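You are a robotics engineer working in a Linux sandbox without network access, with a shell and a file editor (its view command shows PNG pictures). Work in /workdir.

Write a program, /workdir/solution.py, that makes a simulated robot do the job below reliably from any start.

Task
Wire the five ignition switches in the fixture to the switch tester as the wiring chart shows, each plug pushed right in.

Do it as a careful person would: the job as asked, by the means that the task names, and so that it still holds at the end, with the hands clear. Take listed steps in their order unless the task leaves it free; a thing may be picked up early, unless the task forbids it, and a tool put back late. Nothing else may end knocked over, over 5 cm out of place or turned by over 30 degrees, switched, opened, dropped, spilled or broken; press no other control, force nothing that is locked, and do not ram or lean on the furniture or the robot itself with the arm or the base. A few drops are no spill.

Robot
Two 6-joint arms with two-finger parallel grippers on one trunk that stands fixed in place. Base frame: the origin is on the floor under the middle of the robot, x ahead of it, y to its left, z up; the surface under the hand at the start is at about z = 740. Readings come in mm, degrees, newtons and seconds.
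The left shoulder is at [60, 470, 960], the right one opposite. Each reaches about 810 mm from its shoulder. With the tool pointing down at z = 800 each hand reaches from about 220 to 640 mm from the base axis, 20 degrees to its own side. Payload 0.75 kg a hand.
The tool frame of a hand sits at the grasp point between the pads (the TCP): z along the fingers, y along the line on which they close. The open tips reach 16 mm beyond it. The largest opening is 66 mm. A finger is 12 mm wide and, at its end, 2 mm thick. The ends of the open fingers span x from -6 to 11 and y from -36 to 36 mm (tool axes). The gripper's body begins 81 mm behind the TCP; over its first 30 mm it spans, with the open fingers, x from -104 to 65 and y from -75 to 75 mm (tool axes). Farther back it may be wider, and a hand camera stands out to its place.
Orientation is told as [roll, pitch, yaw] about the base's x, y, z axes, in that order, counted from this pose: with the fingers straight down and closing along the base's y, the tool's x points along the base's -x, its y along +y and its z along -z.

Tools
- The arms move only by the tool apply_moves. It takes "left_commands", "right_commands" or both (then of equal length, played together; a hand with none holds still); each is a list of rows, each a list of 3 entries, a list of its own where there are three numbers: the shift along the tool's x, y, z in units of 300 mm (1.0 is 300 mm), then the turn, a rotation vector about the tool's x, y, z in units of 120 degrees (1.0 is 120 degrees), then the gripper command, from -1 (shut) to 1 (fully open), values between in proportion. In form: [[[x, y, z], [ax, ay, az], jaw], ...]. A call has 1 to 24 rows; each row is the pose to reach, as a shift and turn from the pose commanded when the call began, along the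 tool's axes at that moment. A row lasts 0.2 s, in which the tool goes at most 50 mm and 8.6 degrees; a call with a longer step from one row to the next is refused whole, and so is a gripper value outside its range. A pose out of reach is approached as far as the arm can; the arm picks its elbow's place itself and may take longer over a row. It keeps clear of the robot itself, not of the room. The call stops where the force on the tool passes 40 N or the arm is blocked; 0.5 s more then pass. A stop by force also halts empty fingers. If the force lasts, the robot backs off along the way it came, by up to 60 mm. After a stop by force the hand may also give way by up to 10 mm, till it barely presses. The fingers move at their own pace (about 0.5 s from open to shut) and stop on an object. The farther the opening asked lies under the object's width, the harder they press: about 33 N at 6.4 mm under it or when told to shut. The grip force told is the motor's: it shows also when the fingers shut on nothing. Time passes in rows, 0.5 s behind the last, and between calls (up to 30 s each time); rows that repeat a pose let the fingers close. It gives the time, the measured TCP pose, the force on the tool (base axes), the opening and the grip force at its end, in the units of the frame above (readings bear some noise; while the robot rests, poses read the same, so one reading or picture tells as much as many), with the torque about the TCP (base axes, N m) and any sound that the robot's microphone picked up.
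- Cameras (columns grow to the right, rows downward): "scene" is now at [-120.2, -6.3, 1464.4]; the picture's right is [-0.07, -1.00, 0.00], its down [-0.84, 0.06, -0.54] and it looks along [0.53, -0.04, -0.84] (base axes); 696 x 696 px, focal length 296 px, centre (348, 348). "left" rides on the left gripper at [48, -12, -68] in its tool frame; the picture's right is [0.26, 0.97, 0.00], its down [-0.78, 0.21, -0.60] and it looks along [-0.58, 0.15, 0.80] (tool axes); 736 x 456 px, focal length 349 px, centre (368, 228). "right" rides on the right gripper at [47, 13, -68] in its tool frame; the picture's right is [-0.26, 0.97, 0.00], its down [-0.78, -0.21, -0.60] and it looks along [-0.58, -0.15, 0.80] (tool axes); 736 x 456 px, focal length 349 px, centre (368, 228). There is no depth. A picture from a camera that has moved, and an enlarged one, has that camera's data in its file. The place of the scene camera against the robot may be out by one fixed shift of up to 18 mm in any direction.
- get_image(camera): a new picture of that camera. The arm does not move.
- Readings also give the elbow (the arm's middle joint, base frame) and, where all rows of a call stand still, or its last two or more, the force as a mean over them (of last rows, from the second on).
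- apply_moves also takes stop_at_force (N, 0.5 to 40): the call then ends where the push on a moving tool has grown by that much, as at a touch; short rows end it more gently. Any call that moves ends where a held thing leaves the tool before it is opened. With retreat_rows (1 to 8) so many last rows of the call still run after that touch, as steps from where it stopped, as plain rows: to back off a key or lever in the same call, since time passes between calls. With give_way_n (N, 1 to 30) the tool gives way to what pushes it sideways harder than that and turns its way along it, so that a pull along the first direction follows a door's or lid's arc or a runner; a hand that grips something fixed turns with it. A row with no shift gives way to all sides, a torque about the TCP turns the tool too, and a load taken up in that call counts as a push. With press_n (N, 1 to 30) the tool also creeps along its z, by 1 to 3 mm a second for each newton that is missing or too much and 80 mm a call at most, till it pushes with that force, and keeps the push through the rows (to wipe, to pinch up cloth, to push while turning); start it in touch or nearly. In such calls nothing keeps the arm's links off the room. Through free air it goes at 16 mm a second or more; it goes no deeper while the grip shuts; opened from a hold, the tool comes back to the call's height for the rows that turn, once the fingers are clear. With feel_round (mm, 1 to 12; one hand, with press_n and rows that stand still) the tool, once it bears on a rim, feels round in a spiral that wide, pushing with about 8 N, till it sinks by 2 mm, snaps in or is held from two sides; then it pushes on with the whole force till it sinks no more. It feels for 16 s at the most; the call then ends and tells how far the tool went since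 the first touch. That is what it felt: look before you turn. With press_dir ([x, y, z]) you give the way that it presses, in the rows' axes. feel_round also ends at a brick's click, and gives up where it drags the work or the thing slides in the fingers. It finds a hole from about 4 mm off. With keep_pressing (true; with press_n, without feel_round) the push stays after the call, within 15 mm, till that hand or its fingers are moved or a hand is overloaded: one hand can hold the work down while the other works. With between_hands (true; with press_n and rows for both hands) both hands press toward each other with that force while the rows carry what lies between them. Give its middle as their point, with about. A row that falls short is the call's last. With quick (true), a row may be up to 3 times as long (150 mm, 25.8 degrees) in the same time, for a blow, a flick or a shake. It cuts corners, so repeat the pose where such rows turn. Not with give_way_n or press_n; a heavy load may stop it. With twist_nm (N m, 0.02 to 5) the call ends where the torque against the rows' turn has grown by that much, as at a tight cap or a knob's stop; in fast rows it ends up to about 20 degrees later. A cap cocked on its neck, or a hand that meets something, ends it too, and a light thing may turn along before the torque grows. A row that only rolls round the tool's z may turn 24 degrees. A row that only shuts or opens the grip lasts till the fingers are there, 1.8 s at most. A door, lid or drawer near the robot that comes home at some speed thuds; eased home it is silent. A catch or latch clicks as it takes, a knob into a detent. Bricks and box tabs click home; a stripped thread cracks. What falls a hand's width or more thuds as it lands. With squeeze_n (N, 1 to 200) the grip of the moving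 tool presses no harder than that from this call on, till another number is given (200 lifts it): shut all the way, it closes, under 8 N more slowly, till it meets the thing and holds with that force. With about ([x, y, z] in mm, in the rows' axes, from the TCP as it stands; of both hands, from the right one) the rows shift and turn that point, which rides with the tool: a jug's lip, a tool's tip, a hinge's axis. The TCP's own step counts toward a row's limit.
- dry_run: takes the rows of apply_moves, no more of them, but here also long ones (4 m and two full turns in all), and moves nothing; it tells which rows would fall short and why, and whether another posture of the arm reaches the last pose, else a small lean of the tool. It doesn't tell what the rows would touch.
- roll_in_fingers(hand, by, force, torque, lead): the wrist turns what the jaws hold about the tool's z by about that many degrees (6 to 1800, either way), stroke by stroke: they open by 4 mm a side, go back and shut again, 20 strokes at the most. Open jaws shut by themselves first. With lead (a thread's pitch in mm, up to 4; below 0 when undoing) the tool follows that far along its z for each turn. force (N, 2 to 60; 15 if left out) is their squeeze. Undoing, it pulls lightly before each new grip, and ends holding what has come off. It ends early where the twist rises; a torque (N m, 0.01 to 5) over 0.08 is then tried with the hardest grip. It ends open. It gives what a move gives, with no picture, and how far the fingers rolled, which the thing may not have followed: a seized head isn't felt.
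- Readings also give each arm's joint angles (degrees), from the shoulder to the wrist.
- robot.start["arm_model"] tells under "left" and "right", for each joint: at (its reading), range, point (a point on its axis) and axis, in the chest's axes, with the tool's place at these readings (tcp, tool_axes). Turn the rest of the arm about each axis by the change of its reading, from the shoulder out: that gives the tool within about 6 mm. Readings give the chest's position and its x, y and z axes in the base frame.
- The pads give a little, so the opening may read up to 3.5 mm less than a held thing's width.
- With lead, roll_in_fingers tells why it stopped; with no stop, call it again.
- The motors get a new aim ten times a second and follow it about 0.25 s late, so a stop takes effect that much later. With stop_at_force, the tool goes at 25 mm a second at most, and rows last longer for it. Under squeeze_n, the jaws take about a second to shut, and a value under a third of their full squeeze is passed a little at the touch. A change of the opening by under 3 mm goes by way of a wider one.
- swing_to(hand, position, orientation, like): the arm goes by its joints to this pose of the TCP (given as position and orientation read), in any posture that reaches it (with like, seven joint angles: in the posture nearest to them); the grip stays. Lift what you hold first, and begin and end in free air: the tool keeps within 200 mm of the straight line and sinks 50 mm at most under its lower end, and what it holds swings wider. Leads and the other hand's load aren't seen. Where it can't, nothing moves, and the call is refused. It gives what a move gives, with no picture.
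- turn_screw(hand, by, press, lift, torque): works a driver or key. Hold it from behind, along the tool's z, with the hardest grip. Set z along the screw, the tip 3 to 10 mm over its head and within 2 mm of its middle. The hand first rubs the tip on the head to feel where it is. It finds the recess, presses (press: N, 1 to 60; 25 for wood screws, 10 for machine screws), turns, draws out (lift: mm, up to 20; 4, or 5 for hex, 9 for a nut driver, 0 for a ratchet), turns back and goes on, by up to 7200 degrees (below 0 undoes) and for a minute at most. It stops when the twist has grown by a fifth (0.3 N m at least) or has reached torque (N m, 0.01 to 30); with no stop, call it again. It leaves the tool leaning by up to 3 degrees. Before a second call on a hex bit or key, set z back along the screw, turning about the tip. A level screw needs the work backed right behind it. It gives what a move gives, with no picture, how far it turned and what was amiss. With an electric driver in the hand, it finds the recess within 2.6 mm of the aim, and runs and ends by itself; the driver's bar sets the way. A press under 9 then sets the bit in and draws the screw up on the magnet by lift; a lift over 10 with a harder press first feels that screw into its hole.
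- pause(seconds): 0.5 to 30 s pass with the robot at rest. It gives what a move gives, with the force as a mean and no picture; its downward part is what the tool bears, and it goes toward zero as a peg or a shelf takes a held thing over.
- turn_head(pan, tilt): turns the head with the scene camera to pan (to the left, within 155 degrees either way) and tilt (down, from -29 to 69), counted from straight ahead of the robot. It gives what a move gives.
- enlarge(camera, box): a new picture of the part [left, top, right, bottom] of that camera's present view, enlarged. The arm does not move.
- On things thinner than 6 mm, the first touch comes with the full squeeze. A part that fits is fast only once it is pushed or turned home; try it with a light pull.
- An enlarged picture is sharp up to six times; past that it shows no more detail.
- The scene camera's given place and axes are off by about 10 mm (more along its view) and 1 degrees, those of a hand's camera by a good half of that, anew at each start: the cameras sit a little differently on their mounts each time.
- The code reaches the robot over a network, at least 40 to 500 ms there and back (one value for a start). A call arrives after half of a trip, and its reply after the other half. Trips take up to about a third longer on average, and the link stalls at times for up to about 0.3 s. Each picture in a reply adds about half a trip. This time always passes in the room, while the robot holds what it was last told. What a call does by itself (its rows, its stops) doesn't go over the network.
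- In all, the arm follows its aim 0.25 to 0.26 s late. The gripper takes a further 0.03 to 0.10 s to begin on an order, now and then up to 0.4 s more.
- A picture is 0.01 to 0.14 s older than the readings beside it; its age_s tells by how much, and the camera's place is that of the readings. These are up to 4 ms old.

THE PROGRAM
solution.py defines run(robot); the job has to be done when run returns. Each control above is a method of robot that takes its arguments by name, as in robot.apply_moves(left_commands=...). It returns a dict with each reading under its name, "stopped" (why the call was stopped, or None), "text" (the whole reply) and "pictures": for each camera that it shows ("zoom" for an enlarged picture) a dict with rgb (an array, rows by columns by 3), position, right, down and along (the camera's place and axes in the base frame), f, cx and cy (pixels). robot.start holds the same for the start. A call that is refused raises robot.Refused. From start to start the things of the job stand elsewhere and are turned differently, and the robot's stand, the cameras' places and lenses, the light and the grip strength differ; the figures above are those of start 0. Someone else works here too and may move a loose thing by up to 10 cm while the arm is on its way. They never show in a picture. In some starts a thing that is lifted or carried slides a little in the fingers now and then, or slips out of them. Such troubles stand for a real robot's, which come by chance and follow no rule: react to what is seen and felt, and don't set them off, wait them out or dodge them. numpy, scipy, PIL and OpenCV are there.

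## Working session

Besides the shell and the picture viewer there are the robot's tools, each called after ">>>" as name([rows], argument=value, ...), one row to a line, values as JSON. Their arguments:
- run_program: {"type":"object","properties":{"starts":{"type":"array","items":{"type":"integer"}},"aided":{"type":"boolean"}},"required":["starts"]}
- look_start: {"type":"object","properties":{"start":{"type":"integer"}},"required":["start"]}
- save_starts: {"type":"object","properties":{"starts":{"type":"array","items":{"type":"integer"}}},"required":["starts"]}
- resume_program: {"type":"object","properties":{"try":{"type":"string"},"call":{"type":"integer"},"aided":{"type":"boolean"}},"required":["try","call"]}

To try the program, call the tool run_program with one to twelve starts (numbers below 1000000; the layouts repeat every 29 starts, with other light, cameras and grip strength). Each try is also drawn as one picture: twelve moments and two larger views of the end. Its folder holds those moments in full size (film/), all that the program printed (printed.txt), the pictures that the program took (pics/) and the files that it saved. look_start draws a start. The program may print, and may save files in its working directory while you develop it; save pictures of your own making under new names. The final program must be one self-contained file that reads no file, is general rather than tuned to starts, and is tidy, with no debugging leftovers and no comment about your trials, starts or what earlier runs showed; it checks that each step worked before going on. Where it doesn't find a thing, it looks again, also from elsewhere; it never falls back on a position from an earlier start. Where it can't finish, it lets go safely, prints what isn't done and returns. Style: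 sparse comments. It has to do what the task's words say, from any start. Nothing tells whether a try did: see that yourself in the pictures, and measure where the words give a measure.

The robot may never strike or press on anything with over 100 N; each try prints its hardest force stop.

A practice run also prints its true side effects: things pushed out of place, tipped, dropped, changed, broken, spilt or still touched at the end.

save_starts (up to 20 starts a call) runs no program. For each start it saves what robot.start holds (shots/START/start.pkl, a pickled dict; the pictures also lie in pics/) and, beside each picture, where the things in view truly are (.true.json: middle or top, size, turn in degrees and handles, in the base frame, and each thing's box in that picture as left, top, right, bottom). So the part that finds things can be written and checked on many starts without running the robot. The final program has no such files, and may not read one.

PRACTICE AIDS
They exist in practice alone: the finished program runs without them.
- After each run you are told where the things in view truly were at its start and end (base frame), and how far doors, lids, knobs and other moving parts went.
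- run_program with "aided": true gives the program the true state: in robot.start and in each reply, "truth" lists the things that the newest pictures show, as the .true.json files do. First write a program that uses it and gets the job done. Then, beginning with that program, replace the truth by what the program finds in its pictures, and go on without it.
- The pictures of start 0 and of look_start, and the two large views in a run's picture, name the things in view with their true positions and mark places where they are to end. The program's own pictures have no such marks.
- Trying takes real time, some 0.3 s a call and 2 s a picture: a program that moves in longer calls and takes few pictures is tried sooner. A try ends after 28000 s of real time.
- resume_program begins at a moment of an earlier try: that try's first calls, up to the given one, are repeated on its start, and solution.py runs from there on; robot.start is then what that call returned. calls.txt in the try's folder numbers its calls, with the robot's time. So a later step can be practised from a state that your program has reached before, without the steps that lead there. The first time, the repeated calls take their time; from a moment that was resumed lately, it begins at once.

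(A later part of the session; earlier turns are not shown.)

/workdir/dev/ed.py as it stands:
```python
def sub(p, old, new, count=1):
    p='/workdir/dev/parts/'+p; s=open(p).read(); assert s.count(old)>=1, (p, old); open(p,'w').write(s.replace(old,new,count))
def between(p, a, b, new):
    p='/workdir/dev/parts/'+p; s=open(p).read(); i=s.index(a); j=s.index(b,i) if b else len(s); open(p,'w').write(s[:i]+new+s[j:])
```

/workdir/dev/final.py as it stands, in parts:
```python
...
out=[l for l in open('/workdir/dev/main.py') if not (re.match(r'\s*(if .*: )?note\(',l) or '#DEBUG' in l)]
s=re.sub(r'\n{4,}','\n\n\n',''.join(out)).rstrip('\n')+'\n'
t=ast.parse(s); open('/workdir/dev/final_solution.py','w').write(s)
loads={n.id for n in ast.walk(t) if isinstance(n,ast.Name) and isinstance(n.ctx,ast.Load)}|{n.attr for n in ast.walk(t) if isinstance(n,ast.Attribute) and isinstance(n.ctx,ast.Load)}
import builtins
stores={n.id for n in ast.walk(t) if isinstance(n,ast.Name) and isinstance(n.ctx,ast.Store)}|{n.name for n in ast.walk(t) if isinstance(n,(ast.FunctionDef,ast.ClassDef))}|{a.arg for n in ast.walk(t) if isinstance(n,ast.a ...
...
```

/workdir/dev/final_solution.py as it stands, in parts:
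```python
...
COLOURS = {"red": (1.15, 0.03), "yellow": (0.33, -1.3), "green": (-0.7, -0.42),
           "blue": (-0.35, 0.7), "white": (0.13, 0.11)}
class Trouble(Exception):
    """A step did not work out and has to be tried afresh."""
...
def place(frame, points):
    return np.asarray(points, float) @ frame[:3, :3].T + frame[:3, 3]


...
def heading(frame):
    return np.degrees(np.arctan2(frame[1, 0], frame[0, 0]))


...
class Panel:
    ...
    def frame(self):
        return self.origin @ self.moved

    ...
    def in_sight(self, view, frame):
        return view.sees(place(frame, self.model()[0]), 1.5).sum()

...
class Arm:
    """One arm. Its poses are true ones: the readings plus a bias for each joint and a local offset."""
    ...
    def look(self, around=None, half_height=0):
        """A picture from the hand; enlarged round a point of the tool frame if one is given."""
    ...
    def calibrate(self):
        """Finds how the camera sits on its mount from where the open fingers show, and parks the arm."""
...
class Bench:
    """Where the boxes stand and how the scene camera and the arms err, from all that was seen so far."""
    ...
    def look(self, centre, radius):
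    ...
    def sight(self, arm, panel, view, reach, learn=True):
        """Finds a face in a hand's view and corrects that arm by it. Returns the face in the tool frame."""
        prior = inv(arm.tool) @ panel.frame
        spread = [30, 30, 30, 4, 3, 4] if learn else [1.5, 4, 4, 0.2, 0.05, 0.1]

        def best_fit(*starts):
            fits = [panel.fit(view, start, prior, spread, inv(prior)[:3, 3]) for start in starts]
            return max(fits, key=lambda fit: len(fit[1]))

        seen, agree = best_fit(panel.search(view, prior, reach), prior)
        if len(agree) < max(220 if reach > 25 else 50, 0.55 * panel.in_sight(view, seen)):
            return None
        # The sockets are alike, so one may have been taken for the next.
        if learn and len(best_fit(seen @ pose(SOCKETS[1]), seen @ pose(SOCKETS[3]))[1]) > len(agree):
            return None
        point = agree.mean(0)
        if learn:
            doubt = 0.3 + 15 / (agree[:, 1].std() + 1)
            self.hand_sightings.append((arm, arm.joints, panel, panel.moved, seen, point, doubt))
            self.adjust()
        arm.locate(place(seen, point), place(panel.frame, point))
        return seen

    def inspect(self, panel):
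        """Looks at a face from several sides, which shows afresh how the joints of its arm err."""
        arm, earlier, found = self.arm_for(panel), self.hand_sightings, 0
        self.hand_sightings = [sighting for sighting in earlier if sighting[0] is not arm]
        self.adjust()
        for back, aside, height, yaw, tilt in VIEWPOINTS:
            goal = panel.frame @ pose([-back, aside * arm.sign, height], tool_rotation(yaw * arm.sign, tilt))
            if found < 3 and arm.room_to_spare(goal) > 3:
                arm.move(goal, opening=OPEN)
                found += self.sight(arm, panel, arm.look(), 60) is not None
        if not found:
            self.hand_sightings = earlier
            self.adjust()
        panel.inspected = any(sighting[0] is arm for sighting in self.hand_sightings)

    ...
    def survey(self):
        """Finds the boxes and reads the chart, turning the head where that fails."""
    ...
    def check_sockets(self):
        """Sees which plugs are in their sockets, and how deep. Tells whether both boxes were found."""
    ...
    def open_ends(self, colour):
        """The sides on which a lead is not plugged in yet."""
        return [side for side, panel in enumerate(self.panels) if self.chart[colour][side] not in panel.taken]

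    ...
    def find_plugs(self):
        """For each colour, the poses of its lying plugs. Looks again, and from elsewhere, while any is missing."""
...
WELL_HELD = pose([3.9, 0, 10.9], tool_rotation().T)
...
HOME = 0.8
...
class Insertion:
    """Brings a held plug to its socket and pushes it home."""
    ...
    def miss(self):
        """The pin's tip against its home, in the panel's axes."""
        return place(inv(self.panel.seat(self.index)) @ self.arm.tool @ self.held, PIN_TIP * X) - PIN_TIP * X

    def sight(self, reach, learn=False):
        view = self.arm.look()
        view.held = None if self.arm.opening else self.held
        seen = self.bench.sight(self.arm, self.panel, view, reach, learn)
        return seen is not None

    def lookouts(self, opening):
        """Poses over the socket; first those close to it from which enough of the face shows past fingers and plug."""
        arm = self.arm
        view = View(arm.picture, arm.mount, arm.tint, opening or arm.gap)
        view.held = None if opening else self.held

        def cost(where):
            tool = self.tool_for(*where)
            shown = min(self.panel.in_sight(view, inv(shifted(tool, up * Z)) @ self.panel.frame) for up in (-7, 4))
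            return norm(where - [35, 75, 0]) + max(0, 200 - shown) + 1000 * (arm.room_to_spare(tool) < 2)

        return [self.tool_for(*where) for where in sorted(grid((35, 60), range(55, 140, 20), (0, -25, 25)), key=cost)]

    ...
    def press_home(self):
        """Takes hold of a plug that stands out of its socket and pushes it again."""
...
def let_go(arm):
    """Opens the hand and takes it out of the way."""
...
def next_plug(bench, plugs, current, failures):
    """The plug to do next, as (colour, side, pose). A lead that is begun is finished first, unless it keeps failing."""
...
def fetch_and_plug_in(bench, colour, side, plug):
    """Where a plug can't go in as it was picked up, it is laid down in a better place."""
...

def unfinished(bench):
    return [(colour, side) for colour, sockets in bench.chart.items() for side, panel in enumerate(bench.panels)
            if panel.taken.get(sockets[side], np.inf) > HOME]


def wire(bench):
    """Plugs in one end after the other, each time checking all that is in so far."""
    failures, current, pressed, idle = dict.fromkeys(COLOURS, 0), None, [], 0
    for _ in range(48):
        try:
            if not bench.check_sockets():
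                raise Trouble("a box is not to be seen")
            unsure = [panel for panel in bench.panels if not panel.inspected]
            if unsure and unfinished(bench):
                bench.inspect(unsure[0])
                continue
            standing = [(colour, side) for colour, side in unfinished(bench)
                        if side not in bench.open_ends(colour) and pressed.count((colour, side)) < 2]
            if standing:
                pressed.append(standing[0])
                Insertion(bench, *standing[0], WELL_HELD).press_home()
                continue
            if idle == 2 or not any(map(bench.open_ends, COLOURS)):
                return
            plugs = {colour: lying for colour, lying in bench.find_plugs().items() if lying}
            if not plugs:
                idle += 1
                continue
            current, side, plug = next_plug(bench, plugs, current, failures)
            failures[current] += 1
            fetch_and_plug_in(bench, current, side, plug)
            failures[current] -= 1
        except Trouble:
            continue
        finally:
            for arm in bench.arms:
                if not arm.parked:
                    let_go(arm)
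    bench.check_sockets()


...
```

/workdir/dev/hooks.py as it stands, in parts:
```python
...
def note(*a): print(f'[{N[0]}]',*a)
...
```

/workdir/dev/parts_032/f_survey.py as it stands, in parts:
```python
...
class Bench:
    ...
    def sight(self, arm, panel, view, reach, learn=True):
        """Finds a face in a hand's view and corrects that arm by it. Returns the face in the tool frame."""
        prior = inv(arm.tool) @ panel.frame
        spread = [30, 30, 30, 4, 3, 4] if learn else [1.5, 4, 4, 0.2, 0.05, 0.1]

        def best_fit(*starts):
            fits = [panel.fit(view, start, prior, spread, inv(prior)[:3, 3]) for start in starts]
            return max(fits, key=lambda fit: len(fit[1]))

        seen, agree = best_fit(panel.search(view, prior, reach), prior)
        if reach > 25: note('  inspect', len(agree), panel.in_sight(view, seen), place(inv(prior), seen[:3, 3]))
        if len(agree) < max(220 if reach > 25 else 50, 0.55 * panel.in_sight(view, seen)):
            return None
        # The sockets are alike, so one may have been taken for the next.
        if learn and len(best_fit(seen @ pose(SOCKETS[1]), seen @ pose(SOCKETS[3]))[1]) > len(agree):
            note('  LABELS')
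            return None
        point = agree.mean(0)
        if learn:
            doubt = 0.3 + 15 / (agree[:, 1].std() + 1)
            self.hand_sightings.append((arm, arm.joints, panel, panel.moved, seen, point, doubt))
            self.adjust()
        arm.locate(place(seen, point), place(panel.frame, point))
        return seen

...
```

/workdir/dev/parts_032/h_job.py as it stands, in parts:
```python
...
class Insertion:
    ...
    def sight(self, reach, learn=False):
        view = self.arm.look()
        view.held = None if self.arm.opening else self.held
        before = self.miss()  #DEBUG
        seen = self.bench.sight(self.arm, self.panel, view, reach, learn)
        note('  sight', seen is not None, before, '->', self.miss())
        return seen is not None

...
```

```bash
cd /workdir; ls runs/031_start1003 | head; sed -n '60,64p' runs/031_start1003/calls.txt | cut -c1-250; for d in runs/031_*; do echo "$d pop $(grep -c pop $d/calls.txt) thud $(grep -c thud $d/calls.txt) left $(grep -c 'left the tool' $d/calls.txt) stopped $(grep -c stopped $d/calls.txt) snap $(grep -c snap $d/calls.txt)"; done; python3 - <<'EOF'
import glob,cv2,numpy as np
ims=[]
for s in (1003,1007):
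    p=sorted(glob.glob(f'/workdir/runs/031_start{s}/pics/*.png'))[-2:]
    ims.append(np.hstack([cv2.resize(cv2.imread(x),(800,800))[200:680] for x in p]))
cv2.imwrite('/workdir/view/end031.png',np.vstack(ims))
EOF
```

```text
calls.txt
film
film.png
pics
printed.txt
solution.py
60 96.1 s apply_moves
61 97.7 s apply_moves
62 99.3 s apply_moves
63 100.7 s apply_moves
64 102.3 s apply_moves
runs/031_start1000 pop 0 thud 0 left 0 stopped 0 snap 0
runs/031_start1001 pop 0 thud 0 left 0 stopped 0 snap 0
runs/031_start1002 pop 0 thud 0 left 0 stopped 0 snap 0
runs/031_start1003 pop 0 thud 0 left 0 stopped 0 snap 0
runs/031_start1004 pop 0 thud 0 left 0 stopped 0 snap 0
runs/031_start1005 pop 0 thud 0 left 0 stopped 0 snap 0
runs/031_start1006 pop 0 thud 0 left 0 stopped 0 snap 0
runs/031_start1007 pop 0 thud 0 left 0 stopped 0 snap 0
runs/031_start1008 pop 0 thud 0 left 0 stopped 0 snap 0
runs/031_start1009 pop 0 thud 0 left 0 stopped 0 snap 0
runs/031_start1010 pop 0 thud 0 left 0 stopped 0 snap 0
runs/031_start1011 pop 0 thud 0 left 0 stopped 0 snap 0
```

View /workdir/view/end031.png

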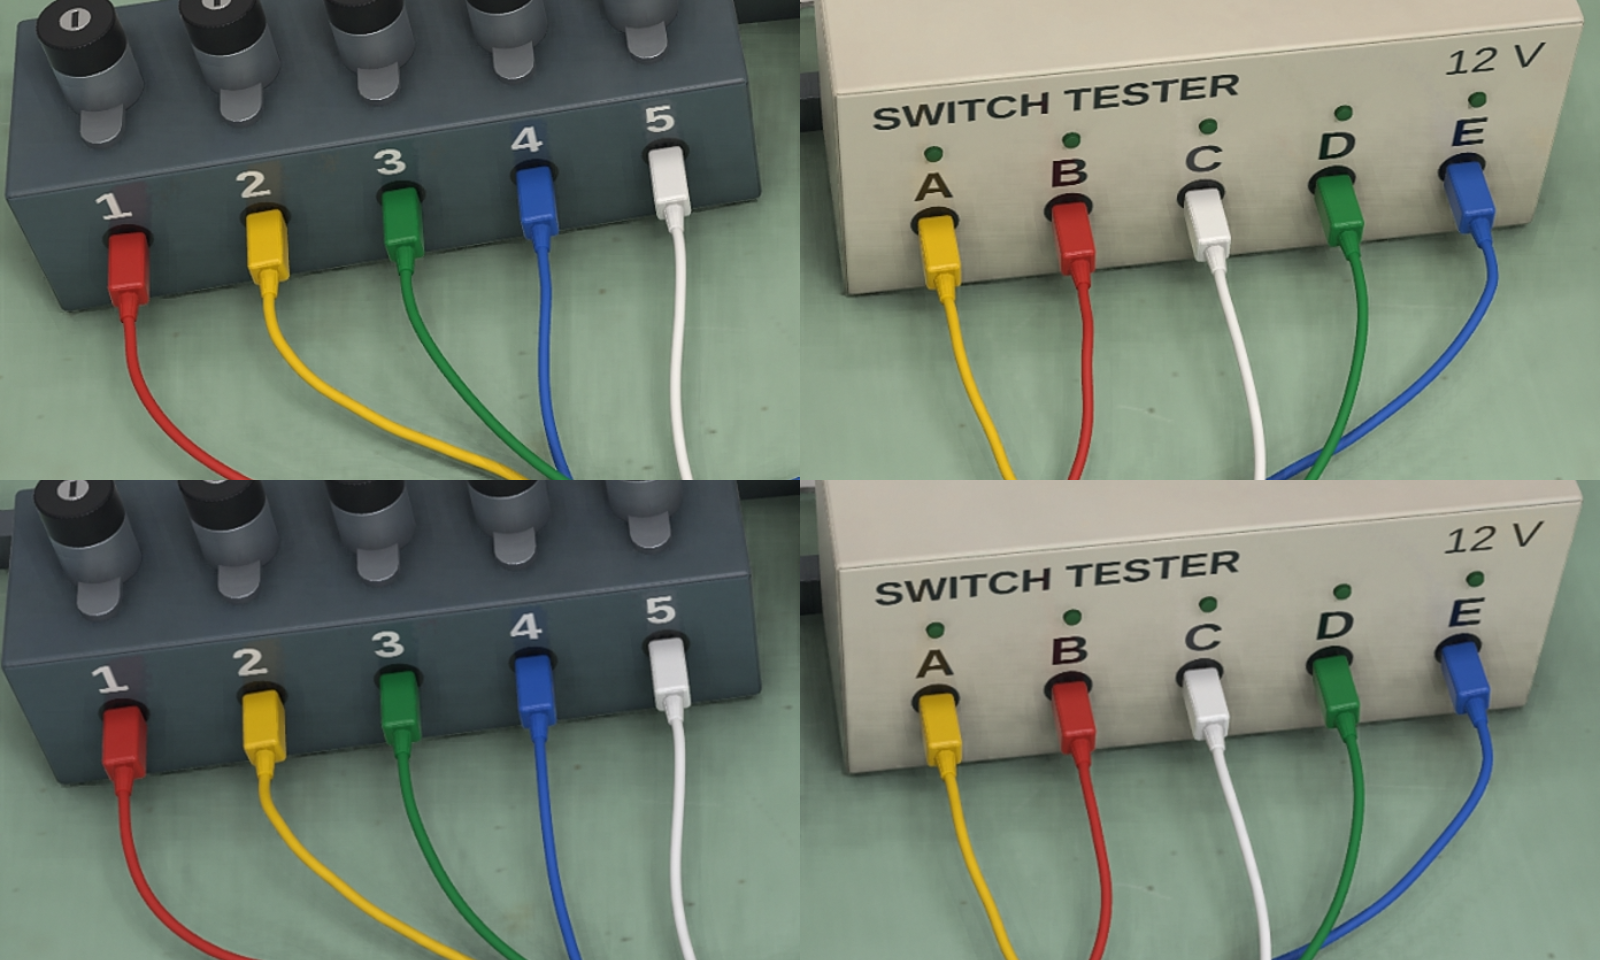

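```bash
cd /workdir/dev && python3 - <<'EOF'
from ed import *
sub('f_survey.py','''corrects that arm by it. Returns the face in the tool frame."""''','''corrects that arm by it. Tells whether it was found."""''')
sub('f_survey.py','''0.55 * panel.in_sight(view, seen)):
            return None''','''0.55 * panel.in_sight(view, seen)):
            return False''')
sub('f_survey.py','''            note('  LABELS')
            return None''','''            note('  LABELS')
            return False''')
sub('f_survey.py','''place(panel.frame, point))
        return seen
''','''place(panel.frame, point))
        return True
''')
sub('f_survey.py','found += self.sight(arm, panel, arm.look(), 60) is not None','found += self.sight(arm, panel, arm.look(), 60)')
between('h_job.py','        before = self.miss()  #DEBUG','    def lookouts','''        return self.bench.sight(self.arm, self.panel, view, reach, learn)

''')
between('h_job.py','def unfinished(bench):',None,'''def unfinished(bench):
    return [(colour, side) for colour, sockets in bench.chart.items() for side, panel in enumerate(bench.panels)
            if panel.taken.get(sockets[side], np.inf) > HOME]


def plug_name(colour, side):
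    return f"the {colour} plug at the {('fixture', 'tester')[side]}"


def check_wiring(bench):
    before = {colour: bench.open_ends(colour) for colour in COLOURS}
    if not bench.check_sockets():
        raise Trouble("a box is not to be seen")
    for colour in COLOURS:
        for side in set(bench.open_ends(colour)).difference(before[colour]):
            print(f"Trying again: {plug_name(colour, side)} has come out.")


def wire(bench):
    """Plugs in one end after the other, each time checking all that is in so far."""
    failures, current, pressed, idle = dict.fromkeys(COLOURS, 0), None, [], 0
    for _ in range(48):
        try:
            check_wiring(bench)
            unsure = [panel for panel in bench.panels if not panel.inspected]
            if unsure and unfinished(bench):
                note('INSPECT')
                bench.inspect(unsure[0])
                continue
            standing = [(colour, side) for colour, side in unfinished(bench)
                        if side not in bench.open_ends(colour) and pressed.count((colour, side)) < 2]
            if standing:
                note('PRESS', standing)
                print(f"Pushing again: {plug_name(*standing[0])} is not right in.")
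                pressed.append(standing[0])
                Insertion(bench, *standing[0], WELL_HELD).press_home()
                continue
            if idle == 2 or not any(map(bench.open_ends, COLOURS)):
                return
            plugs = {colour: lying for colour, lying in bench.find_plugs().items() if lying}
            if not plugs:
                note('NOTHING')
                idle += 1
                continue
            current, side, plug = next_plug(bench, plugs, current, failures)
            note(current, side, plug[:3, 3], round(heading(plug)))
            failures[current] += 1
            fetch_and_plug_in(bench, current, side, plug)
            failures[current] -= 1
        except Trouble as trouble:
            note('TROUBLE', sys.exception())
            print(f"Trying again: {trouble}.")
        finally:
            for arm in bench.arms:
                if not arm.parked:
                    let_go(arm)
    bench.check_sockets()


def run(robot):
    arms = [Arm(robot, side) for side in ("left", "right")]
    bench = Bench(robot, arms)
    try:
        for arm in arms:
            arm.calibrate()
        bench.survey()
    except Trouble as trouble:
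        for arm in arms:
            let_go(arm)
        print(f"No lead is wired: {trouble}.")
        return
    wire(bench)
    note('END', unfinished(bench))
    for colour, side in unfinished(bench):
        print(f"Not done: {plug_name(colour, side)} is not right in.")
    if not unfinished(bench):
        print("All five switches are wired as the chart shows.")
''')
EOF
sh build.sh; python3 final.py; diff final_solution.py solution_031.py | grep -c '^[<>]'; cp -r parts parts_033; cp final_solution.py ../solution.py; cp final_solution.py solution_032.py; cd ..; python3 -c "import solution"; grep -n "#" solution.py | grep -v -- "-----" | cut -c1-140
```

```text
undefined {'hold'}
unused set()
1684 lines; long: []
36
17:# Plug frame: origin in the middle of the body, x toward the pin, z up.
23:# Panel frame: origin at the middle socket, x into the box, y to the left, z up.
28:# log(red/green) and log(blue/green), relative to the bench top.
352:        # The sides mirror their surroundings, so the colour may begin some way inside their lower edges.
449:        self.taken = {}  # for each socket with a plug in it, how far that plug is short of home
610:    # Straighten the chart: the bars become 200 px long and their rows 32 px apart.
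644:# A joint moves only once its command is this many degrees past the middle of its dead band.
647:STIFFNESS = np.array([1.5, 6.5, 5.5, 0.7, 1.3, 0.3])  # N m for each degree
671:        self.best_aim = np.array([0.0, 0.5])  # aside and up from where a socket is seen
872:# Back from a face, aside, up, and the hand's yaw and tilt.
875:# Where the head's camera is enlarged, one after the other: ahead or aside, and the radius.
960:        # The sockets are alike, so one may have been taken for the next.
1111:# Where a well held plug lies in the tool frame.
1125:# The gripper's rail, bracket, camera and wrist in the tool frame.
1130:# Opposite corners of what it has to keep clear of, in a panel's frame.
1305:    # The fingers narrow above any cable that lies beside the plug, and only then go right down.
```

>>> run_program(starts=[1012,1013,1014,1015,1016,1017,1018,1019,1020,1021,1022,1023])

```text
start 1012: the program ran to its end; ended at 658 s after 410 calls; force stops 0; side effects: none; picture: runs/032_start1012/film.png
truly, at the start (base frame, mm): red lead middle [396.0, -3.0, 743.0]; red plug middle [408.0, 269.0, 746.0], turned -109.0 degrees; red plug middle [384.0, -274.0, 746.0], turned -45.0 degrees; yellow lead middle [468.0, -33.0, 744.0]; yellow plug middle [472.0, 238.0, 746.0], turned -97.0 degrees; yellow plug middle [470.0, -304.0, 746.0], turned -150.0 degrees; green lead middle [313.0, -30.0, 743.0]; green plug middle [317.0, 239.0, 746.0], turned -140.0 degrees; green plug middle [335.0, -299.0, 746.0], turned -69.0 degrees; blue lead middle [472.0, 28.0, 743.0]; blue plug middle [442.0, 297.0, 746.0], turned -45.0 degrees; blue plug middle [494.0, -242.0, 746.0], turned -86.0 degrees; white lead middle [335.0, 103.0, 744.0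]; white plug middle [347.0, 374.0, 746.0], turned 104.0 degrees; white plug middle [298.0, -166.0, 747.0], turned -101.0 degrees; switch fixture middle [547.0, 224.0, 797.0], turned -91.0 degrees
truly, at the end (base frame, mm): red lead middle [404.0, 134.0, 759.0]; red plug middle [491.0, 325.0, 780.0], turned -91.0 degrees; red plug middle [530.0, -30.0, 780.0], turned -94.0 degrees; yellow lead middle [398.0, 108.0, 757.0]; yellow plug middle [490.0, 275.0, 780.0], turned -91.0 degrees; yellow plug middle [530.0, 20.0, 780.0], turned -91.0 degrees; green lead middle [400.0, 40.0, 763.0]; green plug middle [489.0, 225.0, 779.0], turned 73.0 degrees; green plug middle [530.0, -130.0, 780.0], turned 170.0 degrees; blue lead middle [404.0, 1.0, 756.0]; blue plug middle [488.0, 175.0, 780.0], turned -127.0 degrees; blue plug middle [531.0, -180.0, 780.0], turned 137.0 degrees; white lead middle [382.0, 51.0, 758.0]; white plug middle [487.0, 125.0, 779.0], turned -4.0 degrees; white plug middle [530.0, -80.0, 780.0], turned -90.0 degrees; dial hub middle [383.0, -450.0, 745.0], turned -90.0 degrees
Trying again: the blue plug has to be picked up anew.
Trying again: the fingers missed the white plug.
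All five switches are wired as the chart shows.

start 1013: the program ran to its end; ended at 517 s after 391 calls; force stops 0; side effects: none; picture: runs/032_start1013/film.png
truly, at the start (base frame, mm): red lead middle [429.0, -51.0, 744.0]; red plug middle [410.0, 216.0, 746.0], turned 58.0 degrees; red plug middle [424.0, -320.0, 746.0], turned -36.0 degrees; yellow lead middle [490.0, 32.0, 743.0]; yellow plug middle [463.0, 302.0, 746.0], turned -66.0 degrees; yellow plug middle [517.0, -238.0, 746.0], turned -159.0 degrees; green lead middle [357.0, -115.0, 743.0]; green plug middle [413.0, 150.0, 746.0], turned 176.0 degrees; green plug middle [302.0, -382.0, 746.0], turned 79.0 degrees; blue lead middle [419.0, 34.0, 743.0]; blue plug middle [427.0, 303.0, 746.0], turned -76.0 degrees; blue plug middle [405.0, -235.0, 746.0], turned -81.0 degrees; white lead middle [341.0, 45.0, 743.0]; white plug middle [325.0, 317.0, 746.0], turned -98.0 degrees; white plug middle [359.0, -226.0, 747.0], turned -84.0 degrees; switch fixture middle [565.0, 177.0, 797.0], turned -93.0 degrees
truly, at the end (base frame, mm): red lead middle [421.0, 75.0, 759.0]; red plug middle [511.0, 279.0, 780.0], turned -90.0 degrees; red plug middle [530.0, -80.0, 780.0], turned 147.0 degrees; yellow lead middle [406.0, 65.0, 757.0]; yellow plug middle [509.0, 230.0, 780.0], turned 76.0 degrees; yellow plug middle [530.0, -30.0, 780.0], turned -94.0 degrees; green lead middle [417.0, 0.0, 756.0]; green plug middle [507.0, 180.0, 780.0], turned 20.0 degrees; green plug middle [530.0, -180.0, 780.0], turned 158.0 degrees; blue lead middle [427.0, -25.0, 756.0]; blue plug middle [504.0, 130.0, 780.0], turned 33.0 degrees; blue plug middle [530.0, -230.0, 780.0], turned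 145.0 degrees; white lead middle [399.0, 17.0, 756.0]; white plug middle [502.0, 80.0, 780.0], turned 10.0 degrees; white plug middle [530.0, -130.0, 780.0], turned 110.0 degrees; dial hub middle [383.0, -500.0, 745.0], turned -90.0 degrees
Trying again: the yellow plug lies badly in the fingers.
All five switches are wired as the chart shows.

start 1014: the program ran to its end; ended at 703 s after 482 calls; force stops 0; side effects: none; picture: runs/032_start1014/film.png
truly, at the start (base frame, mm): red lead middle [300.0, -130.0, 743.0]; red plug middle [375.0, 89.0, 747.0], turned -151.0 degrees; red plug middle [343.0, -391.0, 746.0], turned -37.0 degrees; yellow lead middle [430.0, -21.0, 743.0]; yellow plug middle [439.0, 250.0, 750.0], turned 177.0 degrees; yellow plug middle [423.0, -293.0, 746.0], turned 26.0 degrees; green lead middle [348.0, 23.0, 743.0]; green plug middle [332.0, 292.0, 746.0], turned -91.0 degrees; green plug middle [360.0, -245.0, 746.0], turned 13.0 degrees; blue lead middle [422.0, 80.0, 743.0]; blue plug middle [442.0, 351.0, 746.0], turned -63.0 degrees; blue plug middle [401.0, -191.0, 746.0], turned -119.0 degrees; white lead middle [234.0, -95.0, 743.0]; white plug middle [223.0, 176.0, 746.0], turned -142.0 degrees; white plug middle [245.0, -367.0, 746.0], turned -47.0 degrees; switch fixture middle [527.0, 130.0, 797.0], turned -86.0 degrees
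truly, at the end (base frame, mm): red lead middle [369.0, 32.0, 758.0]; red plug middle [462.0, 226.0, 780.0], turned 88.0 degrees; red plug middle [481.0, -130.0, 780.0], turned 123.0 degrees; yellow lead middle [360.0, 4.0, 759.0]; yellow plug middle [466.0, 176.0, 780.0], turned 62.0 degrees; yellow plug middle [481.0, -80.0, 780.0], turned 116.0 degrees; green lead middle [366.0, -49.0, 757.0]; green plug middle [469.0, 126.0, 780.0], turned 57.0 degrees; green plug middle [481.0, -230.0, 780.0], turned 98.0 degrees; blue lead middle [383.0, -79.0, 758.0]; blue plug middle [473.0, 76.0, 780.0], turned 105.0 degrees; blue plug middle [481.0, -280.0, 780.0], turned -90.0 degrees; white lead middle [344.0, -80.0, 758.0]; white plug middle [476.0, 27.0, 780.0], turned 65.0 degrees; white plug middle [481.0, -180.0, 780.0], turned 136.0 degrees; dial hub middle [333.0, -550.0, 745.0], turned -90.0 degrees
Pushing again: the yellow plug at the tester is not right in.
All five switches are wired as the chart shows.

start 1015: the program ran to its end; ended at 497 s after 370 calls; force stops 0; side effects: none; picture: runs/032_start1015/film.png
truly, at the start (base frame, mm): red lead middle [388.0, 70.0, 743.0]; red plug middle [382.0, 342.0, 746.0], turned -105.0 degrees; red plug middle [394.0, -202.0, 746.0], turned -41.0 degrees; yellow lead middle [468.0, -81.0, 743.0]; yellow plug middle [493.0, 190.0, 746.0], turned -77.0 degrees; yellow plug middle [442.0, -351.0, 746.0], turned -170.0 degrees; green lead middle [287.0, 65.0, 743.0]; green plug middle [315.0, 334.0, 746.0], turned -153.0 degrees; green plug middle [278.0, -206.0, 746.0], turned -82.0 degrees; blue lead middle [322.0, -15.0, 743.0]; blue plug middle [271.0, 250.0, 747.0], turned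 -74.0 degrees; blue plug middle [354.0, -284.0, 746.0], turned -148.0 degrees; white lead middle [436.0, 42.0, 743.0]; white plug middle [446.0, 313.0, 746.0], turned -146.0 degrees; white plug middle [426.0, -230.0, 746.0], turned -51.0 degrees; switch fixture middle [569.0, 186.0, 797.0], turned -88.0 degrees
truly, at the end (base frame, mm): red lead middle [415.0, 83.0, 759.0]; red plug middle [507.0, 284.0, 779.0], turned 84.0 degrees; red plug middle [530.0, -80.0, 779.0], turned 158.0 degrees; yellow lead middle [406.0, 87.0, 760.0]; yellow plug middle [509.0, 234.0, 779.0], turned -174.0 degrees; yellow plug middle [531.0, -30.0, 780.0], turned -92.0 degrees; green lead middle [412.0, 1.0, 761.0]; green plug middle [511.0, 184.0, 780.0], turned 73.0 degrees; green plug middle [530.0, -180.0, 779.0], turned 171.0 degrees; blue lead middle [413.0, -50.0, 758.0]; blue plug middle [513.0, 134.0, 779.0], turned -7.0 degrees; blue plug middle [530.0, -230.0, 779.0], turned 176.0 degrees; white lead middle [404.0, 16.0, 756.0]; white plug middle [514.0, 85.0, 780.0], turned 41.0 degrees; white plug middle [530.0, -130.0, 780.0], turned 164.0 degrees; dial hub middle [383.0, -500.0, 745.0], turned -90.0 degrees
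All five switches are wired as the chart shows.

start 1016: the program ran to its end; ended at 456 s after 366 calls; force stops 0; side effects: none; picture: runs/032_start1016/film.png
truly, at the start (base frame, mm): red lead middle [380.0, -11.0, 744.0]; red plug middle [390.0, 260.0, 746.0], turned -100.0 degrees; red plug middle [412.0, -275.0, 746.0], turned -75.0 degrees; yellow lead middle [411.0, -160.0, 743.0]; yellow plug middle [422.0, 110.0, 747.0], turned -86.0 degrees; yellow plug middle [378.0, -430.0, 746.0], turned 134.0 degrees; green lead middle [309.0, -106.0, 743.0]; green plug middle [288.0, 165.0, 746.0], turned -141.0 degrees; green plug middle [330.0, -377.0, 746.0], turned -65.0 degrees; blue lead middle [460.0, 42.0, 743.0]; blue plug middle [448.0, 314.0, 746.0], turned 70.0 degrees; blue plug middle [460.0, -229.0, 746.0], turned 53.0 degrees; white lead middle [410.0, -29.0, 743.0]; white plug middle [463.0, 237.0, 746.0], turned -118.0 degrees; white plug middle [360.0, -292.0, 746.0], turned -136.0 degrees; switch fixture middle [572.0, 145.0, 797.0], turned -87.0 degrees
truly, at the end (base frame, mm): red lead middle [419.0, 37.0, 760.0]; red plug middle [509.0, 242.0, 779.0], turned 77.0 degrees; red plug middle [531.0, -130.0, 780.0], turned -176.0 degrees; yellow lead middle [408.0, 25.0, 763.0]; yellow plug middle [512.0, 193.0, 780.0], turned -160.0 degrees; yellow plug middle [531.0, -80.0, 780.0], turned 164.0 degrees; green lead middle [416.0, -45.0, 765.0]; green plug middle [514.0, 143.0, 780.0], turned -15.0 degrees; green plug middle [530.0, -230.0, 780.0], turned 4.0 degrees; blue lead middle [434.0, -70.0, 758.0]; blue plug middle [516.0, 93.0, 780.0], turned -46.0 degrees; blue plug middle [530.0, -280.0,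 780.0], turned -72.0 degrees; white lead middle [421.0, -26.0, 759.0]; white plug middle [519.0, 43.0, 780.0], turned -82.0 degrees; white plug middle [530.0, -180.0, 780.0], turned -90.0 degrees; dial hub middle [383.0, -550.0, 745.0], turned -90.0 degrees
All five switches are wired as the chart shows.

start 1017: the program ran to its end; ended at 498 s after 381 calls; force stops 0; side effects: none; picture: runs/032_start1017/film.png
truly, at the start (base frame, mm): red lead middle [338.0, -113.0, 743.0]; red plug middle [308.0, 157.0, 746.0], turned -98.0 degrees; red plug middle [367.0, -383.0, 746.0], turned -25.0 degrees; yellow lead middle [465.0, -134.0, 744.0]; yellow plug middle [403.0, 128.0, 747.0], turned -68.0 degrees; yellow plug middle [510.0, -401.0, 746.0], turned -171.0 degrees; green lead middle [263.0, -148.0, 743.0]; green plug middle [275.0, 124.0, 746.0], turned -147.0 degrees; green plug middle [252.0, -419.0, 746.0], turned -72.0 degrees; blue lead middle [427.0, 53.0, 744.0]; blue plug middle [464.0, 320.0, 746.0], turned -40.0 degrees; blue plug middle [410.0, -211.0, 746.0], turned -161.0 degrees; white lead middle [420.0, -46.0, 743.0]; white plug middle [447.0, 221.0, 746.0], turned -25.0 degrees; white plug middle [380.0, -312.0, 746.0], turned -98.0 degrees; switch tester middle [538.0, -180.0, 798.0], turned -90.0 degrees
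truly, at the end (base frame, mm): red lead middle [382.0, 33.0, 772.0]; red plug middle [480.0, 240.0, 780.0], turned 90.0 degrees; red plug middle [479.0, -129.0, 779.0], turned 180.0 degrees; yellow lead middle [387.0, 19.0, 764.0]; yellow plug middle [480.0, 190.0, 780.0], turned -93.0 degrees; yellow plug middle [479.0, -79.0, 780.0], turned 158.0 degrees; green lead middle [371.0, -43.0, 765.0]; green plug middle [480.0, 140.0, 780.0], turned -12.0 degrees; green plug middle [478.0, -229.0, 780.0], turned 166.0 degrees; blue lead middle [385.0, -75.0, 758.0]; blue plug middle [480.0, 90.0, 780.0], turned 47.0 degrees; blue plug middle [477.0, -278.0, 780.0], turned -83.0 degrees; white lead middle [368.0, -24.0, 760.0]; white plug middle [480.0, 40.0, 780.0], turned 76.0 degrees; white plug middle [479.0, -179.0, 780.0], turned -91.0 degrees; dial hub middle [333.0, -550.0, 745.0], turned -90.0 degrees
Trying again: the yellow plug has to be picked up anew.
All five switches are wired as the chart shows.

start 1018: the program ran to its end; ended at 798 s after 468 calls; force stops 0; side effects: none; picture: runs/032_start1018/film.png
truly, at the start (base frame, mm): red lead middle [375.0, -166.0, 743.0]; red plug middle [335.0, 103.0, 746.0], turned -90.0 degrees; red plug middle [422.0, -434.0, 746.0], turned -48.0 degrees; yellow lead middle [457.0, -110.0, 743.0]; yellow plug middle [443.0, 162.0, 746.0], turned -25.0 degrees; yellow plug middle [471.0, -381.0, 746.0], turned 180.0 degrees; green lead middle [298.0, -98.0, 743.0]; green plug middle [316.0, 173.0, 746.0], turned -167.0 degrees; green plug middle [280.0, -369.0, 746.0], turned -109.0 degrees; blue lead middle [402.0, 72.0, 743.0]; blue plug middle [395.0, 343.0, 746.0], turned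 84.0 degrees; blue plug middle [440.0, -194.0, 746.0], turned 164.0 degrees; white lead middle [365.0, -17.0, 744.0]; white plug middle [325.0, 250.0, 746.0], turned -116.0 degrees; white plug middle [402.0, -282.0, 747.0], turned -80.0 degrees; switch fixture middle [526.0, 145.0, 797.0], turned -91.0 degrees
truly, at the end (base frame, mm): red lead middle [374.0, 55.0, 755.0]; red plug middle [470.0, 246.0, 780.0], turned 87.0 degrees; red plug middle [481.0, -130.0, 780.0], turned 151.0 degrees; yellow lead middle [365.0, 19.0, 758.0]; yellow plug middle [469.0, 196.0, 780.0], turned 79.0 degrees; yellow plug middle [481.0, -80.0, 780.0], turned 110.0 degrees; green lead middle [370.0, -44.0, 765.0]; green plug middle [468.0, 146.0, 780.0], turned -37.0 degrees; green plug middle [481.0, -230.0, 780.0], turned 99.0 degrees; blue lead middle [382.0, -75.0, 757.0]; blue plug middle [466.0, 96.0, 780.0], turned -15.0 degrees; blue plug middle [481.0, -280.0, 780.0], turned -91.0 degrees; white lead middle [354.0, -34.0, 758.0]; white plug middle [465.0, 47.0, 780.0], turned -39.0 degrees; white plug middle [481.0, -180.0, 780.0], turned -90.0 degrees; dial hub middle [333.0, -550.0, 745.0], turned -90.0 degrees
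Pushing again: the yellow plug at the tester is not right in.
Trying again: neither hand can get at the yellow plug.
Pushing again: the blue plug at the tester is not right in.
Pushing again: the green plug at the fixture is not right in.
All five switches are wired as the chart shows.

start 1019: the program ran to its end; ended at 679 s after 418 calls; force stops 0; side effects: none; picture: runs/032_start1019/film.png
truly, at the start (base frame, mm): red lead middle [315.0, -64.0, 744.0]; red plug middle [391.0, 196.0, 747.0], turned -104.0 degrees; red plug middle [262.0, -325.0, 746.0], turned -160.0 degrees; yellow lead middle [450.0, -6.0, 743.0]; yellow plug middle [466.0, 264.0, 746.0], turned -61.0 degrees; yellow plug middle [418.0, -275.0, 746.0], turned -131.0 degrees; green lead middle [313.0, 22.0, 743.0]; green plug middle [309.0, 294.0, 746.0], turned 118.0 degrees; green plug middle [318.0, -250.0, 746.0], turned -87.0 degrees; blue lead middle [428.0, 82.0, 744.0]; blue plug middle [406.0, 353.0, 746.0], turned -43.0 degrees; blue plug middle [450.0, -188.0, 746.0], turned -94.0 degrees; white lead middle [371.0, 45.0, 743.0]; white plug middle [366.0, 314.0, 746.0], turned -115.0 degrees; white plug middle [367.0, -225.0, 746.0], turned -83.0 degrees; switch tester middle [588.0, -130.0, 797.0], turned -90.0 degrees
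truly, at the end (base frame, mm): red lead middle [416.0, 89.0, 759.0]; red plug middle [518.0, 279.0, 780.0], turned 84.0 degrees; red plug middle [530.0, -80.0, 780.0], turned 149.0 degrees; yellow lead middle [406.0, 88.0, 759.0]; yellow plug middle [521.0, 229.0, 780.0], turned -87.0 degrees; yellow plug middle [531.0, -30.0, 780.0], turned -91.0 degrees; green lead middle [417.0, 1.0, 761.0]; green plug middle [523.0, 179.0, 780.0], turned 24.0 degrees; green plug middle [530.0, -180.0, 780.0], turned 121.0 degrees; blue lead middle [421.0, -48.0, 756.0]; blue plug middle [526.0, 129.0, 780.0], turned 29.0 degrees; blue plug middle [530.0, -230.0, 780.0], turned 125.0 degrees; white lead middle [397.0, -24.0, 756.0]; white plug middle [528.0, 80.0, 780.0], turned 5.0 degrees; white plug middle [530.0, -130.0, 780.0], turned 125.0 degrees; dial hub middle [383.0, -500.0, 745.0], turned -90.0 degrees
Pushing again: the yellow plug at the tester is not right in.
Pushing again: the green plug at the fixture is not right in.
All five switches are wired as the chart shows.

start 1020: the program ran to its end; ended at 546 s after 358 calls; force stops 0; side effects: none; picture: runs/032_start1020/film.png
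truly, at the start (base frame, mm): red lead middle [430.0, -43.0, 744.0]; red plug middle [344.0, 204.0, 746.0], turned -44.0 degrees; red plug middle [420.0, -305.0, 746.0], turned 12.0 degrees; yellow lead middle [486.0, 59.0, 743.0]; yellow plug middle [474.0, 331.0, 746.0], turned -27.0 degrees; yellow plug middle [498.0, -212.0, 746.0], turned -180.0 degrees; green lead middle [322.0, -96.0, 743.0]; green plug middle [333.0, 164.0, 747.0], turned -110.0 degrees; green plug middle [338.0, -363.0, 746.0], turned -70.0 degrees; blue lead middle [399.0, 74.0, 743.0]; blue plug middle [406.0, 333.0, 746.0], turned -113.0 degrees; blue plug middle [402.0, -186.0, 746.0], turned -107.0 degrees; white lead middle [312.0, 68.0, 744.0]; white plug middle [304.0, 336.0, 746.0], turned -143.0 degrees; white plug middle [305.0, -200.0, 746.0], turned -69.0 degrees; switch tester middle [588.0, -130.0, 797.0], turned -90.0 degrees
truly, at the end (base frame, mm): red lead middle [424.0, 81.0, 758.0]; red plug middle [507.0, 291.0, 780.0], turned -84.0 degrees; red plug middle [530.0, -80.0, 780.0], turned 117.0 degrees; yellow lead middle [413.0, 62.0, 755.0]; yellow plug middle [512.0, 241.0, 780.0], turned -7.0 degrees; yellow plug middle [530.0, -30.0, 780.0], turned -94.0 degrees; green lead middle [418.0, 10.0, 763.0]; green plug middle [517.0, 192.0, 780.0], turned 78.0 degrees; green plug middle [530.0, -180.0, 780.0], turned 164.0 degrees; blue lead middle [430.0, -30.0, 756.0]; blue plug middle [523.0, 142.0, 780.0], turned 102.0 degrees; blue plug middle [531.0, -230.0, 780.0], turned 150.0 degrees; white lead middle [411.0, 23.0, 762.0]; white plug middle [527.0, 93.0, 780.0], turned -3.0 degrees; white plug middle [530.0, -130.0, 779.0], turned -90.0 degrees; dial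 hub middle [383.0, -500.0, 745.0], turned -90.0 degrees
All five switches are wired as the chart shows.

start 1021: the program ran to its end; ended at 549 s after 377 calls; force stops 0; side effects: none; picture: runs/032_start1021/film.png
truly, at the start (base frame, mm): red lead middle [354.0, -59.0, 744.0]; red plug middle [403.0, 209.0, 746.0], turned -107.0 degrees; red plug middle [311.0, -327.0, 746.0], turned 62.0 degrees; yellow lead middle [471.0, -38.0, 743.0]; yellow plug middle [493.0, 233.0, 746.0], turned -76.0 degrees; yellow plug middle [449.0, -309.0, 746.0], turned -169.0 degrees; green lead middle [308.0, 50.0, 743.0]; green plug middle [307.0, 322.0, 746.0], turned -155.0 degrees; green plug middle [308.0, -222.0, 746.0], turned -100.0 degrees; blue lead middle [423.0, 89.0, 743.0]; blue plug middle [419.0, 361.0, 746.0], turned -36.0 degrees; blue plug middle [427.0, -182.0, 746.0], turned -125.0 degrees; white lead middle [369.0, 37.0, 743.0]; white plug middle [371.0, 306.0, 746.0], turned -107.0 degrees; white plug middle [364.0, -233.0, 746.0], turned -81.0 degrees; switch tester middle [588.0, -80.0, 797.0], turned -90.0 degrees
truly, at the end (base frame, mm): red lead middle [409.0, 139.0, 756.0]; red plug middle [506.0, 321.0, 779.0], turned 83.0 degrees; red plug middle [531.0, -30.0, 780.0], turned -90.0 degrees; yellow lead middle [413.0, 95.0, 763.0]; yellow plug middle [509.0, 270.0, 779.0], turned -86.0 degrees; yellow plug middle [531.0, 20.0, 780.0], turned -90.0 degrees; green lead middle [408.0, 41.0, 759.0]; green plug middle [513.0, 221.0, 780.0], turned 83.0 degrees; green plug middle [531.0, -130.0, 779.0], turned 169.0 degrees; blue lead middle [420.0, 9.0, 756.0]; blue plug middle [516.0, 171.0, 780.0], turned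 18.0 degrees; blue plug middle [531.0, -180.0, 780.0], turned 180.0 degrees; white lead middle [393.0, 23.0, 755.0]; white plug middle [519.0, 121.0, 780.0], turned 43.0 degrees; white plug middle [531.0, -80.0, 780.0], turned 154.0 degrees; dial hub middle [383.0, -450.0, 745.0], turned -90.0 degrees
All five switches are wired as the chart shows.

start 1022: the program ran to its end; ended at 532 s after 380 calls; force stops 0; side effects: none; picture: runs/032_start1022/film.png
truly, at the start (base frame, mm): red lead middle [395.0, -16.0, 744.0]; red plug middle [382.0, 255.0, 746.0], turned 133.0 degrees; red plug middle [393.0, -287.0, 746.0], turned 64.0 degrees; yellow lead middle [486.0, 96.0, 744.0]; yellow plug middle [475.0, 368.0, 746.0], turned 119.0 degrees; yellow plug middle [505.0, -175.0, 746.0], turned 37.0 degrees; green lead middle [326.0, -34.0, 743.0]; green plug middle [294.0, 236.0, 746.0], turned -137.0 degrees; green plug middle [359.0, -303.0, 746.0], turned -57.0 degrees; blue lead middle [489.0, 41.0, 743.0]; blue plug middle [505.0, 308.0, 746.0], turned -98.0 degrees; blue plug middle [433.0, -223.0, 746.0], turned 17.0 degrees; white lead middle [408.0, 87.0, 744.0]; white plug middle [398.0, 357.0, 746.0], turned -62.0 degrees; white plug middle [428.0, -179.0, 746.0], turned 178.0 degrees; switch tester middle [588.0, -80.0, 797.0], turned -90.0 degrees
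truly, at the end (base frame, mm): red lead middle [414.0, 137.0, 755.0]; red plug middle [518.0, 314.0, 779.0], turned 62.0 degrees; red plug middle [530.0, -30.0, 780.0], turned -92.0 degrees; yellow lead middle [409.0, 99.0, 757.0]; yellow plug middle [518.0, 264.0, 780.0], turned -113.0 degrees; yellow plug middle [530.0, 20.0, 780.0], turned -91.0 degrees; green lead middle [411.0, 42.0, 761.0]; green plug middle [518.0, 214.0, 779.0], turned -5.0 degrees; green plug middle [531.0, -130.0, 780.0], turned 103.0 degrees; blue lead middle [420.0, 7.0, 754.0]; blue plug middle [517.0, 164.0, 779.0], turned 14.0 degrees; blue plug middle [531.0, -180.0, 780.0], turned 149.0 degrees; white lead middle [401.0, 47.0, 755.0]; white plug middle [517.0, 115.0, 780.0], turned -29.0 degrees; white plug middle [530.0, -80.0, 780.0], turned 158.0 degrees; dial hub middle [383.0, -450.0, 745.0], turned -90.0 degrees
Trying again: the yellow plug lies badly in the fingers.
All five switches are wired as the chart shows.

start 1023: the program ran to its end; ended at 1518 s after 999 calls; force stops 0; side effects: none; picture: runs/032_start1023/film.png
truly, at the start (base frame, mm): red lead middle [361.0, -107.0, 744.0]; red plug middle [339.0, 163.0, 746.0], turned 67.0 degrees; red plug middle [402.0, -376.0, 746.0], turned -93.0 degrees; yellow lead middle [392.0, -140.0, 744.0]; yellow plug middle [382.0, 127.0, 747.0], turned -81.0 degrees; yellow plug middle [363.0, -406.0, 746.0], turned 1.0 degrees; green lead middle [288.0, 6.0, 743.0]; green plug middle [328.0, 275.0, 746.0], turned -154.0 degrees; green plug middle [248.0, -263.0, 746.0], turned -78.0 degrees; blue lead middle [414.0, 57.0, 744.0]; blue plug middle [428.0, 327.0, 746.0], turned -73.0 degrees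; blue plug middle [441.0, -209.0, 747.0], turned -67.0 degrees; white lead middle [224.0, -82.0, 743.0]; white plug middle [226.0, 190.0, 746.0], turned -144.0 degrees; white plug middle [221.0, -354.0, 746.0], turned -50.0 degrees; switch fixture middle [498.0, 120.0, 797.0], turned -92.0 degrees
truly, at the end (base frame, mm): red lead middle [350.0, 36.0, 758.0]; red plug middle [443.0, 221.0, 780.0], turned 77.0 degrees; red plug middle [467.0, -137.0, 780.0], turned 129.0 degrees; yellow lead middle [349.0, -14.0, 763.0]; yellow plug middle [442.0, 171.0, 780.0], turned -130.0 degrees; yellow plug middle [460.0, -87.0, 780.0], turned 101.0 degrees; green lead middle [350.0, -59.0, 764.0]; green plug middle [440.0, 122.0, 780.0], turned 25.0 degrees; green plug middle [475.0, -236.0, 780.0], turned 95.0 degrees; blue lead middle [353.0, -104.0, 756.0]; blue plug middle [439.0, 72.0, 780.0], turned 51.0 degrees; blue plug middle [478.0, -286.0, 780.0], turned -86.0 degrees; white lead middle [322.0, -87.0, 758.0]; white plug middle [437.0, 22.0, 780.0], turned 10.0 degrees; white plug middle [471.0, -187.0, 780.0], turned 95.0 degrees; dial hub middle [333.0, -550.0, 745.0], turned -90.0 degrees
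Trying again: the blue plug has to be picked up anew.
Pushing again: the yellow plug at the fixture is not right in.
Pushing again: the yellow plug at the tester is not right in.
Trying again: the fingers missed the blue plug.
Trying again: another lead lies over the blue plug.
Trying again: the yellow plug at the fixture has come out.
Pushing again: the yellow plug at the tester is not right in.
Trying again: the yellow plug has to be picked up anew.
Trying again: the yellow plug lies badly in the fingers.
Pushing again: the green plug at the tester is not right in.
Trying again: the white plug lies badly in the fingers.
Trying again: the white plug lies badly in the fingers.
Not done: the yellow plug at the tester is not right in.
```

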